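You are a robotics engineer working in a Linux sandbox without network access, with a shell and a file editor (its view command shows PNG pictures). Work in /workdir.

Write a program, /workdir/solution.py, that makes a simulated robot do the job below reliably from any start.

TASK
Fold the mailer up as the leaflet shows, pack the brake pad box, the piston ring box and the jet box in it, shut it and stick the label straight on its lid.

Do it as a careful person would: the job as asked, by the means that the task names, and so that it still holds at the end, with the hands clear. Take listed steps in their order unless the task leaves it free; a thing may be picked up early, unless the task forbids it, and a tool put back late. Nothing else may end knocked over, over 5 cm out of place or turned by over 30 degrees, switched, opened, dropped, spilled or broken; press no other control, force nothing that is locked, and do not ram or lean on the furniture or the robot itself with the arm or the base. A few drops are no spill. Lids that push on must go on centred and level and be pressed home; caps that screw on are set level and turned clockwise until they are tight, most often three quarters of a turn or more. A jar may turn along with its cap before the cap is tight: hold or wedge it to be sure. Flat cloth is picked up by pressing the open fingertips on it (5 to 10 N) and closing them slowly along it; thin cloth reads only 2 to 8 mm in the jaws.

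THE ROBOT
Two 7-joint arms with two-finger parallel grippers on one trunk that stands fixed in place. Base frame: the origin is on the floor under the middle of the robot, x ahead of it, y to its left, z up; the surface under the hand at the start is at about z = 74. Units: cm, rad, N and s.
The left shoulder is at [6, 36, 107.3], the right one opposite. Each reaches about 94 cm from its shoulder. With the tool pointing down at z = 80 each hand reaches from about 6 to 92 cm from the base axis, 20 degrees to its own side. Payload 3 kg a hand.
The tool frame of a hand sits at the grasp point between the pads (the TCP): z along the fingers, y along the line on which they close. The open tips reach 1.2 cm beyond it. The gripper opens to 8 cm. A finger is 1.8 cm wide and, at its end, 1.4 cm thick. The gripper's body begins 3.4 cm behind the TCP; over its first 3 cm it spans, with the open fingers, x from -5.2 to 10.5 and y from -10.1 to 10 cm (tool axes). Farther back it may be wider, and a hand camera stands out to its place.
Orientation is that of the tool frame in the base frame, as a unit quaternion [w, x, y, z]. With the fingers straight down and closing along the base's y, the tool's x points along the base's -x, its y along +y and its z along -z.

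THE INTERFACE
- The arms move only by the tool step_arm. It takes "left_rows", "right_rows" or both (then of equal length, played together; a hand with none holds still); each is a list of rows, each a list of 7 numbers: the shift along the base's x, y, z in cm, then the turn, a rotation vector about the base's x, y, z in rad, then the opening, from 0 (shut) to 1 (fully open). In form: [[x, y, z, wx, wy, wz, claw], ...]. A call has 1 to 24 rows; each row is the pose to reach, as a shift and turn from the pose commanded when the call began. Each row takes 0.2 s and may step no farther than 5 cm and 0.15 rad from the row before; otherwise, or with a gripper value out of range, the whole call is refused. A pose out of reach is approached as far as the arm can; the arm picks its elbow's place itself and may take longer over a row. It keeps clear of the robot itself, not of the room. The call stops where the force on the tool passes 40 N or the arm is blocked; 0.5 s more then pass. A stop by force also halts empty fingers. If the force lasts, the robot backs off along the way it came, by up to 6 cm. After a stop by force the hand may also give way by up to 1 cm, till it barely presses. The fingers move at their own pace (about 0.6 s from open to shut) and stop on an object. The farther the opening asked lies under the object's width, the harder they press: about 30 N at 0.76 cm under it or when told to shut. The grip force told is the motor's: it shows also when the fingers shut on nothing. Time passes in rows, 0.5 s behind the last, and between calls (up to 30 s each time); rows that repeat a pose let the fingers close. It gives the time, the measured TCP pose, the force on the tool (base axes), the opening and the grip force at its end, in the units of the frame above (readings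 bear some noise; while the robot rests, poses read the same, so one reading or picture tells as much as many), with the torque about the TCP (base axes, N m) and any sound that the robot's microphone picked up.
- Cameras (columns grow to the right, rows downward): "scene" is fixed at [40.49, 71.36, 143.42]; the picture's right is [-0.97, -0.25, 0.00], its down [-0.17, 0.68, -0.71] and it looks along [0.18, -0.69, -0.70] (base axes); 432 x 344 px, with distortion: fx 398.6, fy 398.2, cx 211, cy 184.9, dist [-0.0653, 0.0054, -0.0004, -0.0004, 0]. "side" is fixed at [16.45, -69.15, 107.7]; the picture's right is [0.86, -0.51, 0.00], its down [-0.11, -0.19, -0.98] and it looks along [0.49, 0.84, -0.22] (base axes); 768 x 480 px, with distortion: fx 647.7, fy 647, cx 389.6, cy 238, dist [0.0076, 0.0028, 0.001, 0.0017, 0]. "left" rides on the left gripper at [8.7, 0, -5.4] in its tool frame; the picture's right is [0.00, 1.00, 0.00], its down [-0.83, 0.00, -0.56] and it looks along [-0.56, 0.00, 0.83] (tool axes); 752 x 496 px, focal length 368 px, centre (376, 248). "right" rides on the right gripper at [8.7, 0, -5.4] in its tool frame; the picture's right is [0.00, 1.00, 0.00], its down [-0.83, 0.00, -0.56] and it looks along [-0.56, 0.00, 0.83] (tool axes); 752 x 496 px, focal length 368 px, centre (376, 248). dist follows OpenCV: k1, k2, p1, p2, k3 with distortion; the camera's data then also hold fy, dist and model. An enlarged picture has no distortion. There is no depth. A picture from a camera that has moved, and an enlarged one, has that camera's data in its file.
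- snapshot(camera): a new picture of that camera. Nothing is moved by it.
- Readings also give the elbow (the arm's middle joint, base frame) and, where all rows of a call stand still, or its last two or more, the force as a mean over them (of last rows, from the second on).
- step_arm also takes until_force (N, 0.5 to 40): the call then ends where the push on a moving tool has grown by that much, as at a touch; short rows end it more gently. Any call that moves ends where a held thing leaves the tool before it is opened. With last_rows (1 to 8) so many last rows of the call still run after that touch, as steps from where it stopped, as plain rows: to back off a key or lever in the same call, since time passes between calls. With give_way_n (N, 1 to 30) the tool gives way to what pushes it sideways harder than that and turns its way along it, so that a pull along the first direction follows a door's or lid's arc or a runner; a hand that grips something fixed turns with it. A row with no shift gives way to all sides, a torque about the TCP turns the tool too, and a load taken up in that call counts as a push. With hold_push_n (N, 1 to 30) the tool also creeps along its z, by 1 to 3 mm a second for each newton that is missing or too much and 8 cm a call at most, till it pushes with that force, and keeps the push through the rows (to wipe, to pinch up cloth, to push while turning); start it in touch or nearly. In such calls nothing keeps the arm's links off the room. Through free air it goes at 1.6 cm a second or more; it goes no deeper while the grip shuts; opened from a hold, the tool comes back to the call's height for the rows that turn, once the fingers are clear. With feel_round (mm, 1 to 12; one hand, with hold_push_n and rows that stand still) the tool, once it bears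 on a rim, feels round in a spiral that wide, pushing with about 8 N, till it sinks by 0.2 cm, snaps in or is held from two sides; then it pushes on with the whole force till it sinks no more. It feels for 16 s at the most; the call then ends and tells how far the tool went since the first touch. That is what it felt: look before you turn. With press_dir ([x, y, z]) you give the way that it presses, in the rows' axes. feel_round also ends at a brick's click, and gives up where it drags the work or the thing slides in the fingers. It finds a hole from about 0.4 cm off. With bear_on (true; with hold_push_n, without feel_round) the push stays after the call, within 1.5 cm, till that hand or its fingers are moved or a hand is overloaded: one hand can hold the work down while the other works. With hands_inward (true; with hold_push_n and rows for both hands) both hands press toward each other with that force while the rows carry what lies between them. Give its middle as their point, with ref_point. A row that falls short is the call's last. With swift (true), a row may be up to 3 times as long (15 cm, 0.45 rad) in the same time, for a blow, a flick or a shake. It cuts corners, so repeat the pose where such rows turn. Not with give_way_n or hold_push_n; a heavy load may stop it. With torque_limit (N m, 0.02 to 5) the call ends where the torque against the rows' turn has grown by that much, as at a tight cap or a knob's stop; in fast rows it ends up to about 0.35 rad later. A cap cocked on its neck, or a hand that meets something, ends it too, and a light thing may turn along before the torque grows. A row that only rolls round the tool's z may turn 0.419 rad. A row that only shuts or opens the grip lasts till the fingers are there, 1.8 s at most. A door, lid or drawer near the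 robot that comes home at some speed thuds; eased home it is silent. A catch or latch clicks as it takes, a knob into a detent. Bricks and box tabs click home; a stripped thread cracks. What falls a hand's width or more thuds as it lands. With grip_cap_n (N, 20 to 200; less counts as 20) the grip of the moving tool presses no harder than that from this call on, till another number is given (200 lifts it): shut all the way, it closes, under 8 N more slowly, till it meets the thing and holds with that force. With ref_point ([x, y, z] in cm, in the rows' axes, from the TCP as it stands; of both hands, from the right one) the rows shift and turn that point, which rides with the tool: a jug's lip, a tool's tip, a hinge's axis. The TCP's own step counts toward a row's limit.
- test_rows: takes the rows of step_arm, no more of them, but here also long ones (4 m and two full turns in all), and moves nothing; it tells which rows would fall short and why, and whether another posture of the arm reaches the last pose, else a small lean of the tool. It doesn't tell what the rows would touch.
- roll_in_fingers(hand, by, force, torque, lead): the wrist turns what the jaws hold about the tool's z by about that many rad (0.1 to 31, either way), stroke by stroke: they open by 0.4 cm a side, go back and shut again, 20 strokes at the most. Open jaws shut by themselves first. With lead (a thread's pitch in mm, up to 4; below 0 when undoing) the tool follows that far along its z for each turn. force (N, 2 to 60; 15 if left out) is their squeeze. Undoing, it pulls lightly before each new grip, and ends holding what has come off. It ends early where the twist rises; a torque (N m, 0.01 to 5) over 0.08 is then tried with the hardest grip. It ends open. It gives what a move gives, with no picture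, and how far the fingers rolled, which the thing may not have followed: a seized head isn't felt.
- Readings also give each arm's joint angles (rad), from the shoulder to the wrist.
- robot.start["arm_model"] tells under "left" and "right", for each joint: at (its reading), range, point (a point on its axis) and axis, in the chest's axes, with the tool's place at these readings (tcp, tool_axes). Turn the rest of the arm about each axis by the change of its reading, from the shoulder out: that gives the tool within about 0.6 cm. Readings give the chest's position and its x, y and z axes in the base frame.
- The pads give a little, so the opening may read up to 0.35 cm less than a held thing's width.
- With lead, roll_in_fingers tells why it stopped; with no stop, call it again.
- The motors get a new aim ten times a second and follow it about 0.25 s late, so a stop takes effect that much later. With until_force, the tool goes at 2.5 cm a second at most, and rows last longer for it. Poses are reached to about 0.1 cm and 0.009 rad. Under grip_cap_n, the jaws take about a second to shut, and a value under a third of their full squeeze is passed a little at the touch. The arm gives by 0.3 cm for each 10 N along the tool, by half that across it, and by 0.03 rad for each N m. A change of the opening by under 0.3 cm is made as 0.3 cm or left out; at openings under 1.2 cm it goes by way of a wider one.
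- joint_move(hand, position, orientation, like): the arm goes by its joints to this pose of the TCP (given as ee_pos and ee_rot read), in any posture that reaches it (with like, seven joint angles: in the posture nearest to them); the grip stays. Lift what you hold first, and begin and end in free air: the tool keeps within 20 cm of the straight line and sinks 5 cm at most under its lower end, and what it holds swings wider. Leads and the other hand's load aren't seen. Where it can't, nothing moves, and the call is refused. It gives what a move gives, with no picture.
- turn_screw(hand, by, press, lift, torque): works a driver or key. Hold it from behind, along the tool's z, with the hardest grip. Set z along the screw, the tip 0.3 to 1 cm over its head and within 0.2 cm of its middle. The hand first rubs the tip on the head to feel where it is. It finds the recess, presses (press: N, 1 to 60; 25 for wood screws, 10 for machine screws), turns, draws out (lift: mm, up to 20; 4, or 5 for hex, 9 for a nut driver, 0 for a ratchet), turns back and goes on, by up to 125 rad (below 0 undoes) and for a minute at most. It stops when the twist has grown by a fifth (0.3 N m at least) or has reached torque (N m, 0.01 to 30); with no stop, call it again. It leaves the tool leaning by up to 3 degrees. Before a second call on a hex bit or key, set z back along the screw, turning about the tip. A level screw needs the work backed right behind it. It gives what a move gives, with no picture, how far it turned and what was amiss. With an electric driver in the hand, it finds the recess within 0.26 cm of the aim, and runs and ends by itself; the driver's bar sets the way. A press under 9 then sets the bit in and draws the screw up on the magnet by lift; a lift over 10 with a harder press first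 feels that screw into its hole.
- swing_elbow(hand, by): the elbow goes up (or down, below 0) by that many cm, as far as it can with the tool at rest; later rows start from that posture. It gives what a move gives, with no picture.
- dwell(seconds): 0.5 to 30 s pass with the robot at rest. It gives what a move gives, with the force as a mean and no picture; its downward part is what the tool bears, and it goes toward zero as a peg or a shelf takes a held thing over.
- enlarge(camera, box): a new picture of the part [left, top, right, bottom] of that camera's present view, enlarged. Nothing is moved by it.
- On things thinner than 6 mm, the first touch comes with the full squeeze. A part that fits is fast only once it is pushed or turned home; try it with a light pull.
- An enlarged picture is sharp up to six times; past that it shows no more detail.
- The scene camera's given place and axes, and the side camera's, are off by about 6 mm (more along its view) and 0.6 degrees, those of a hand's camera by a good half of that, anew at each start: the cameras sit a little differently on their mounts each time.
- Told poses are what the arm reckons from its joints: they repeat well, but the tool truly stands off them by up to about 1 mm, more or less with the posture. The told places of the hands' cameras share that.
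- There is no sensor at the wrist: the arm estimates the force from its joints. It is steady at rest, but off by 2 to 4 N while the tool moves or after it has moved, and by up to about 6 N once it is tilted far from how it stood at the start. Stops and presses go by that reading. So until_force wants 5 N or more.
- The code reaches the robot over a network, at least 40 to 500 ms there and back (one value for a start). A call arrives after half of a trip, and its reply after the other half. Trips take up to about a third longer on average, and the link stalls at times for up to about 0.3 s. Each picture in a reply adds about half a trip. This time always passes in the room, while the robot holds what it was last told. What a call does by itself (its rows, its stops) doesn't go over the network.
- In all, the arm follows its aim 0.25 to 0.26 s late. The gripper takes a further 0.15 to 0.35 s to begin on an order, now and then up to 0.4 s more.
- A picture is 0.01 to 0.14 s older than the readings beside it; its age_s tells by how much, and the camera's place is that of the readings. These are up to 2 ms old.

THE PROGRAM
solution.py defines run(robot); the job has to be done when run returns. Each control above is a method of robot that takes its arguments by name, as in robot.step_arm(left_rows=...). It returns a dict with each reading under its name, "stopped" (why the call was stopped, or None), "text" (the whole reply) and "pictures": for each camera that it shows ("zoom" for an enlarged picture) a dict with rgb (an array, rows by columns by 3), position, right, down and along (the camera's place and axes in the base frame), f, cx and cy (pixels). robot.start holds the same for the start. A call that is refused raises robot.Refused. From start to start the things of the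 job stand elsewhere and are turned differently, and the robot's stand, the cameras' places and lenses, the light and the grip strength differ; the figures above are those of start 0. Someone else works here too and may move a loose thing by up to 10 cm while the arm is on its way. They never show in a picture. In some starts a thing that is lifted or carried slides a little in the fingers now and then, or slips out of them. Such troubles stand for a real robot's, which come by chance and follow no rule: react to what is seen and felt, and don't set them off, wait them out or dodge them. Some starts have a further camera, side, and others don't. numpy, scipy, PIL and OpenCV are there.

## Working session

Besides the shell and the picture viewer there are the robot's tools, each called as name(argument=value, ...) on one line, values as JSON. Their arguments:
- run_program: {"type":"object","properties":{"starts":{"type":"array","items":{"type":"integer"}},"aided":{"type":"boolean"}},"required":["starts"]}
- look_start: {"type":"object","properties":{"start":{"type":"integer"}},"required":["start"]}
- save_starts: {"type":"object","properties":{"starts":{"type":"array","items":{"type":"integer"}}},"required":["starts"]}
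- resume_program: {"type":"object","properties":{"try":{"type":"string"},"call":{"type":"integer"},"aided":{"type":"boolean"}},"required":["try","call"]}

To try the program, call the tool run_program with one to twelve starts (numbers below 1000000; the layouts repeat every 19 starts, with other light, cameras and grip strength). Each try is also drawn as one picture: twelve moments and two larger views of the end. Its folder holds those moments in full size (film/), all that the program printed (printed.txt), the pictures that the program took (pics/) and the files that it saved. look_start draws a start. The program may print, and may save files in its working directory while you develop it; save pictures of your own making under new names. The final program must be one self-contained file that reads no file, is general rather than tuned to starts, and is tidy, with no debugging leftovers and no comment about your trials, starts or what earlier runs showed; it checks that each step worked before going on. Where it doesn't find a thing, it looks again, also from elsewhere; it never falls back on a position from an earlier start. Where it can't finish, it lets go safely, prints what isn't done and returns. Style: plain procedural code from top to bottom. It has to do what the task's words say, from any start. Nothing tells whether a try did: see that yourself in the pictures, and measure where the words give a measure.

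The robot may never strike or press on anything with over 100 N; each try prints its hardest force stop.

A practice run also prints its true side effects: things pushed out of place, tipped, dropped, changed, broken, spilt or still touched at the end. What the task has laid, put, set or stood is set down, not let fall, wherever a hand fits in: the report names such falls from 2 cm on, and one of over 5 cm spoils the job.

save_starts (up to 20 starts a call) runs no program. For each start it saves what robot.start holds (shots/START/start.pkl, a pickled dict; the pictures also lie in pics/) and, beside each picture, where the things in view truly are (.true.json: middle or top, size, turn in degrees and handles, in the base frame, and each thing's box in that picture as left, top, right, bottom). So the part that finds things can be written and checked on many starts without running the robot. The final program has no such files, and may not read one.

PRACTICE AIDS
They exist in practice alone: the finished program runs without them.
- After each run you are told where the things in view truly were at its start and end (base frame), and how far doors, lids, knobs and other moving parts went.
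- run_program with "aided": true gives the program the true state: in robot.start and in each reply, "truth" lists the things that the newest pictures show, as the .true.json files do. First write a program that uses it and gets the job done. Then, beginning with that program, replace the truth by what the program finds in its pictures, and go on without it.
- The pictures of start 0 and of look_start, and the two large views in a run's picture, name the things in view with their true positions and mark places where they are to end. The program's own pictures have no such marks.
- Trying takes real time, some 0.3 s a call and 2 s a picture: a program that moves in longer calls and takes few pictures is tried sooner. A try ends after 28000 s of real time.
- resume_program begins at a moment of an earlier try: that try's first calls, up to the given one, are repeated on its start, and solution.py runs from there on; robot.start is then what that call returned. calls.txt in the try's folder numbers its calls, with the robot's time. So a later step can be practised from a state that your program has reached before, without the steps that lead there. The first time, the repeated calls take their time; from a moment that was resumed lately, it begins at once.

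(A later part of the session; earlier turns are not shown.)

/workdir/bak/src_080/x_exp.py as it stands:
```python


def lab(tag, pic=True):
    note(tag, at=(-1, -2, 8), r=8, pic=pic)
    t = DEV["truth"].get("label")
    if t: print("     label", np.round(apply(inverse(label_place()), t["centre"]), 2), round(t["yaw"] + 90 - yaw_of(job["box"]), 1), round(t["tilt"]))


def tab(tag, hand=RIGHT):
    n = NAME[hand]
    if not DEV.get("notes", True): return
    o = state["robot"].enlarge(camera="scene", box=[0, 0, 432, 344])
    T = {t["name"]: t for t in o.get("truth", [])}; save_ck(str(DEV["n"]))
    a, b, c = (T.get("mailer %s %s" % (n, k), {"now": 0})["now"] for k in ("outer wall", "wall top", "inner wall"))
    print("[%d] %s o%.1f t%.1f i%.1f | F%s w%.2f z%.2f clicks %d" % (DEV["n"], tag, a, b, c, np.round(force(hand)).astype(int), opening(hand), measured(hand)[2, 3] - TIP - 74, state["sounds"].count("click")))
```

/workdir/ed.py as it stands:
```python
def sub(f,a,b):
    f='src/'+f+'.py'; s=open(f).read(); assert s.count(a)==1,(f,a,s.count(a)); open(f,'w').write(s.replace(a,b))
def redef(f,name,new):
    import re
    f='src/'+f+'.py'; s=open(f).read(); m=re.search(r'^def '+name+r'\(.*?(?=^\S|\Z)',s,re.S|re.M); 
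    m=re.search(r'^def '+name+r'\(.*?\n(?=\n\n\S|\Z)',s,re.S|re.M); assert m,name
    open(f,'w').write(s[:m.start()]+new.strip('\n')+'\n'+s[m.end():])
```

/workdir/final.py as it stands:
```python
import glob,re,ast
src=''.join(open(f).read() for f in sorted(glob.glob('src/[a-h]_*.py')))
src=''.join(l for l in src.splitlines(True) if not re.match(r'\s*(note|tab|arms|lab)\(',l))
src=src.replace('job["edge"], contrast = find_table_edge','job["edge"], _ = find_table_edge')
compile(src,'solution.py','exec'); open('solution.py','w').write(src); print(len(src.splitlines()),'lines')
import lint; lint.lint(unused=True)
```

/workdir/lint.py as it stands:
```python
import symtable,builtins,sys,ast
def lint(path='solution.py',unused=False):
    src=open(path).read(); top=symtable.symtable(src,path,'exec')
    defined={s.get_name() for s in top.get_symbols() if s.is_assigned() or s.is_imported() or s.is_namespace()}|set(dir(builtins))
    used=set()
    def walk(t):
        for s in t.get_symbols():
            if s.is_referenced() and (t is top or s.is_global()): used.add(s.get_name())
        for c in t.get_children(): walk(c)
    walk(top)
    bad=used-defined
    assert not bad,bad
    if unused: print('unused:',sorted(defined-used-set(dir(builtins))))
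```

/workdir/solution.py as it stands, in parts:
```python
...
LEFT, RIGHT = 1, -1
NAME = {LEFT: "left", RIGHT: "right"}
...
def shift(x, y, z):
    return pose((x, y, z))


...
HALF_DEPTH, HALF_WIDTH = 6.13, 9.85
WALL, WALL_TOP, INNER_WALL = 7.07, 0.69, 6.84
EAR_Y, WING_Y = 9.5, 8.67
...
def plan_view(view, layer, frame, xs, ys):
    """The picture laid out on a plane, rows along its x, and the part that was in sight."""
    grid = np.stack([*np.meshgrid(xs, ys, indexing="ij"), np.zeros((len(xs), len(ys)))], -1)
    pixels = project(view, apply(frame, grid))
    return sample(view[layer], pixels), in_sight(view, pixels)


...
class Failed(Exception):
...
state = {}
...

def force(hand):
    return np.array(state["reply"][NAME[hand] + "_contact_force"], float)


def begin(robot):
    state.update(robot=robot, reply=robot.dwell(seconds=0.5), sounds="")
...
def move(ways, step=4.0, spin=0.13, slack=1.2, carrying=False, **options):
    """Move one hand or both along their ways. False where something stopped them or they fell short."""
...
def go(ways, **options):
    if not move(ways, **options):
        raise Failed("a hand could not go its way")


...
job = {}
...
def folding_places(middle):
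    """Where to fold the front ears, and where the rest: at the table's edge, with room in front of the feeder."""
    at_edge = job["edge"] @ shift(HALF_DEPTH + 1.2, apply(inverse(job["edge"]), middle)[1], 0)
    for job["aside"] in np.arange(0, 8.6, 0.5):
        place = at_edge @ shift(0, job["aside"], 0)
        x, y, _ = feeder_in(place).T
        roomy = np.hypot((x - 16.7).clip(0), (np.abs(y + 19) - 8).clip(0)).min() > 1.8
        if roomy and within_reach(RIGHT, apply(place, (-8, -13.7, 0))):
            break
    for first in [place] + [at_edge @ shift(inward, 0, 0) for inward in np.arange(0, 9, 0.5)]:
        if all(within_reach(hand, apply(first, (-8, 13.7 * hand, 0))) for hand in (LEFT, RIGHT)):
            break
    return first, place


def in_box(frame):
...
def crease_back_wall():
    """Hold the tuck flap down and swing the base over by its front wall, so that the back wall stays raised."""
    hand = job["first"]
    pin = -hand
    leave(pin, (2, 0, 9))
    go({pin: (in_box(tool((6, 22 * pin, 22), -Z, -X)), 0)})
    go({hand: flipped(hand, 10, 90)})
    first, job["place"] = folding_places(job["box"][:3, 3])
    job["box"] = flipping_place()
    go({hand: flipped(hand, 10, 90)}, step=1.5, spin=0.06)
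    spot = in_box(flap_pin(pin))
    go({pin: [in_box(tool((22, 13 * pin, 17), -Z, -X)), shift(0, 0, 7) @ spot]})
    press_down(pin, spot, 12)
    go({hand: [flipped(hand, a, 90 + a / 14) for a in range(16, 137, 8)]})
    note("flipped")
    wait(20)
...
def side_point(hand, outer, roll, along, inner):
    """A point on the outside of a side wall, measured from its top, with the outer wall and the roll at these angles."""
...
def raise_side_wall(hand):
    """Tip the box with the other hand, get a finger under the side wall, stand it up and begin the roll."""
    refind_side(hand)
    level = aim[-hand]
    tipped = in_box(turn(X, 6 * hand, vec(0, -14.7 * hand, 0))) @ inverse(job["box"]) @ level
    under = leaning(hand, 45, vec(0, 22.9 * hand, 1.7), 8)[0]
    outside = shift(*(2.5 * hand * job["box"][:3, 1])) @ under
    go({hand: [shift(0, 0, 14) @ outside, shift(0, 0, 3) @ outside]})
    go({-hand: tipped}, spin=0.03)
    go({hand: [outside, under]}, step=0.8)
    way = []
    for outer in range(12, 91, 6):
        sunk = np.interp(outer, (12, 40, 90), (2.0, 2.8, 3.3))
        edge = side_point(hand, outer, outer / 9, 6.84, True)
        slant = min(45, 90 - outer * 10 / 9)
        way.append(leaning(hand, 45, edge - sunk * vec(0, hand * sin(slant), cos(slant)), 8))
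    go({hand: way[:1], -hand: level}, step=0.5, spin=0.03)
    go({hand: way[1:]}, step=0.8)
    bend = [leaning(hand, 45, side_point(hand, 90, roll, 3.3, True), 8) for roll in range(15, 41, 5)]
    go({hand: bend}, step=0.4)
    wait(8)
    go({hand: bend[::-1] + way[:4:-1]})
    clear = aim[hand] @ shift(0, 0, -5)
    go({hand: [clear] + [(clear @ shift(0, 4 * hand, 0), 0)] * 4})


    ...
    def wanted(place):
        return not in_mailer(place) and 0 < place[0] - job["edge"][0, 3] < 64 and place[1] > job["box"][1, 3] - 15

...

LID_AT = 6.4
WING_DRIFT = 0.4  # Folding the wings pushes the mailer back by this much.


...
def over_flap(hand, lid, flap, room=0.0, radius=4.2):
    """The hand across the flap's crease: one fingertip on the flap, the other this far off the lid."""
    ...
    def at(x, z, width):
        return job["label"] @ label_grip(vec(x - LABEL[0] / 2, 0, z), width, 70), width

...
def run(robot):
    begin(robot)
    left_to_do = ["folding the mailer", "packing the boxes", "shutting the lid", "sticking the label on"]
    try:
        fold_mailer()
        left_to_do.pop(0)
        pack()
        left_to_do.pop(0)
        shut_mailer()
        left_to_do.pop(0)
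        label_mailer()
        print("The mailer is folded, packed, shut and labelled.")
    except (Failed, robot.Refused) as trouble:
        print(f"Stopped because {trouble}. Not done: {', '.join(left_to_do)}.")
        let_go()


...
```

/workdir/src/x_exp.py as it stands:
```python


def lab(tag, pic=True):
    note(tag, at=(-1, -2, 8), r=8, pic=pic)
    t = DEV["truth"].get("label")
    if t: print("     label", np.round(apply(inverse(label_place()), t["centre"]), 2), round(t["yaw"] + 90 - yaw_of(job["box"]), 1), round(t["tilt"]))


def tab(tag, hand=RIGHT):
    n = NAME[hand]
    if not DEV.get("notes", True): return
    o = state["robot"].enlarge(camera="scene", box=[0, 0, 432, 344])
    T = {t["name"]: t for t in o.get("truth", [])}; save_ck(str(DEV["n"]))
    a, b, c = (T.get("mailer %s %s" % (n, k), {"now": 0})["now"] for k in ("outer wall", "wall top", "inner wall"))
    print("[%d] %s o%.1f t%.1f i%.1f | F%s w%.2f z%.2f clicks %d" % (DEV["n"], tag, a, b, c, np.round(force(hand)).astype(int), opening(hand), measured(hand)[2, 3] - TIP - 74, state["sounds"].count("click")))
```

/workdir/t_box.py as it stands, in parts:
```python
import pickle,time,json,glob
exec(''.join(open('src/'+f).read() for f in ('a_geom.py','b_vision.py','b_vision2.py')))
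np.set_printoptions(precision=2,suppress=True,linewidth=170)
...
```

```bash
cd /workdir && cat > /tmp/e.py <<'E'
exec(open('ed.py').read())
sub('a_geom','WALL, WALL_TOP, INNER_WALL = 7.07, 0.69, 6.84','WALL, INNER_WALL = 7.07, 6.84')
sub('d_fold','edge = side_point(hand, outer, outer / 9, 6.84, True)','edge = side_point(hand, outer, outer / 9, INNER_WALL, True)')
F='''def force(hand):
    return np.array(state["reply"][NAME[hand] + "_contact_force"], float)


'''
sub('c_motion',F,'')
open('src/x_exp.py','a').write('\n\n'+F.rstrip('\n')+'\n')
sub('d_fold','''    for job["aside"] in np.arange(0, 8.6, 0.5):
        place = at_edge @ shift(0, job["aside"], 0)
''','''    for aside in np.arange(0, 8.6, 0.5):
        place = at_edge @ shift(0, aside, 0)
''')
sub('d_fold','''    return first, place

''','''    return first, place, aside

''')
sub('d_fold','first, job["place"] = folding_places','first, job["place"], job["aside"] = folding_places')
sub('d_fold','"""Where to fold the front ears, and where the rest: at the table\'s edge, with room in front of the feeder."""',
    '"""Where to fold the front ears, where the rest, and how far aside that is to leave room in front of the feeder."""')
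sub('f_shut','''LID_AT = 6.4
WING_DRIFT = 0.4  # Folding the wings pushes the mailer back by this much.
''','''LID_AT = 6.4  # Where the upright lid stands along the mailer.
WING_DRIFT = 0.4  # How far the mailer gives way while its wings are folded.
''')
sub('h_run','except (Failed, robot.Refused) as trouble','except (Failed, robot.Refused, ValueError) as trouble')
E
python3 /tmp/e.py && python3 final.py && awk 'length>130' solution.py | cut -c1-170; grep -n "note\b\|DEV\|truth\|pickle\|open(" solution.py; python3 -c "
import ast;ast.parse(open('/workdir/solution.py').read())"; cp solution.py bak/final_083.py
```

```text
1752 lines
unused: ['run']
            if len(blob) > 3 and 0.6 * size[0] * size[1] < area < 2.5 * np.prod(size) / min(size) and tinted > 0.2 and wanted(flat.mean(0)):
    pale, seen = plan_view({**view, "pale": np.float32((redder + greener < -0.2) & (brighter > 0.6))}, "pale", shift(0, 0, level), xs, ys)
    go({hand: [over_flap(hand, 0, flap, room) for flap, room in ((96, 1.5), (102, 1.2), (108, 0.8), (110, 0.4), (110, 0.2), (110, 0.2))]}, step=0.3)
    go({hand: [(shift(*(6 * hand * job["box"][:3, 1] + 10 * Z)) @ spot, 4.5), shift(*(1.5 * hand * job["box"][:3, 1] + 3 * Z)) @ spot]})
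    if not (move({RIGHT: [at(-1, 8, 8), at(-1, 1, 8)]}, step=2.5) and move({RIGHT: [at(-1, -2.0, 8), at(0.45, -2.0, 8)]}, step=0.6)):
```

```bash
cd /workdir && cat > /tmp/e.py <<'E'
exec(open('ed.py').read())
sub('b_vision2','''            if len(blob) > 3 and 0.6 * size[0] * size[1] < area < 2.5 * np.prod(size) / min(size) and tinted > 0.2 and wanted(flat.mean(0)):
''','''            sized = 0.6 * size[0] * size[1] < area < 2.5 * np.prod(size) / min(size)
            if len(blob) > 3 and sized and tinted > 0.2 and wanted(flat.mean(0)):
''')
sub('e_pack','''    pale, seen = plan_view({**view, "pale": np.float32((redder + greener < -0.2) & (brighter > 0.6))}, "pale", shift(0, 0, level), xs, ys)
''','''    view = {**view, "pale": np.float32((redder + greener < -0.2) & (brighter > 0.6))}
    pale, seen = plan_view(view, "pale", shift(0, 0, level), xs, ys)
''')
sub('f_shut','''    go({hand: [over_flap(hand, 0, flap, room) for flap, room in ((96, 1.5), (102, 1.2), (108, 0.8), (110, 0.4), (110, 0.2), (110, 0.2))]}, step=0.3)
''','''    closing = ((96, 1.5), (102, 1.2), (108, 0.8), (110, 0.4), (110, 0.2), (110, 0.2))
    go({hand: [over_flap(hand, 0, flap, room) for flap, room in closing]}, step=0.3)
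''')
sub('f_shut','''    go({hand: [(shift(*(6 * hand * job["box"][:3, 1] + 10 * Z)) @ spot, 4.5), shift(*(1.5 * hand * job["box"][:3, 1] + 3 * Z)) @ spot]})
''','''    outward = hand * job["box"][:3, 1]
    go({hand: [(shift(*(6 * outward + 10 * Z)) @ spot, 4.5), shift(*(1.5 * outward + 3 * Z)) @ spot]})
''')
sub('g_label','''    if not (move({RIGHT: [at(-1, 8, 8), at(-1, 1, 8)]}, step=2.5) and move({RIGHT: [at(-1, -2.0, 8), at(0.45, -2.0, 8)]}, step=0.6)):
''','''    above, under = [at(-1, 8, 8), at(-1, 1, 8)], [at(-1, -2.0, 8), at(0.45, -2.0, 8)]
    if not (move({RIGHT: above}, step=2.5) and move({RIGHT: under}, step=0.6)):
''')
E
python3 /tmp/e.py && python3 final.py && cp solution.py bak/final_083.py && md5sum solution.py
```

```text
1757 lines
unused: ['run']
8f661c75b3107f8831fff2f5c5861abf  solution.py
```

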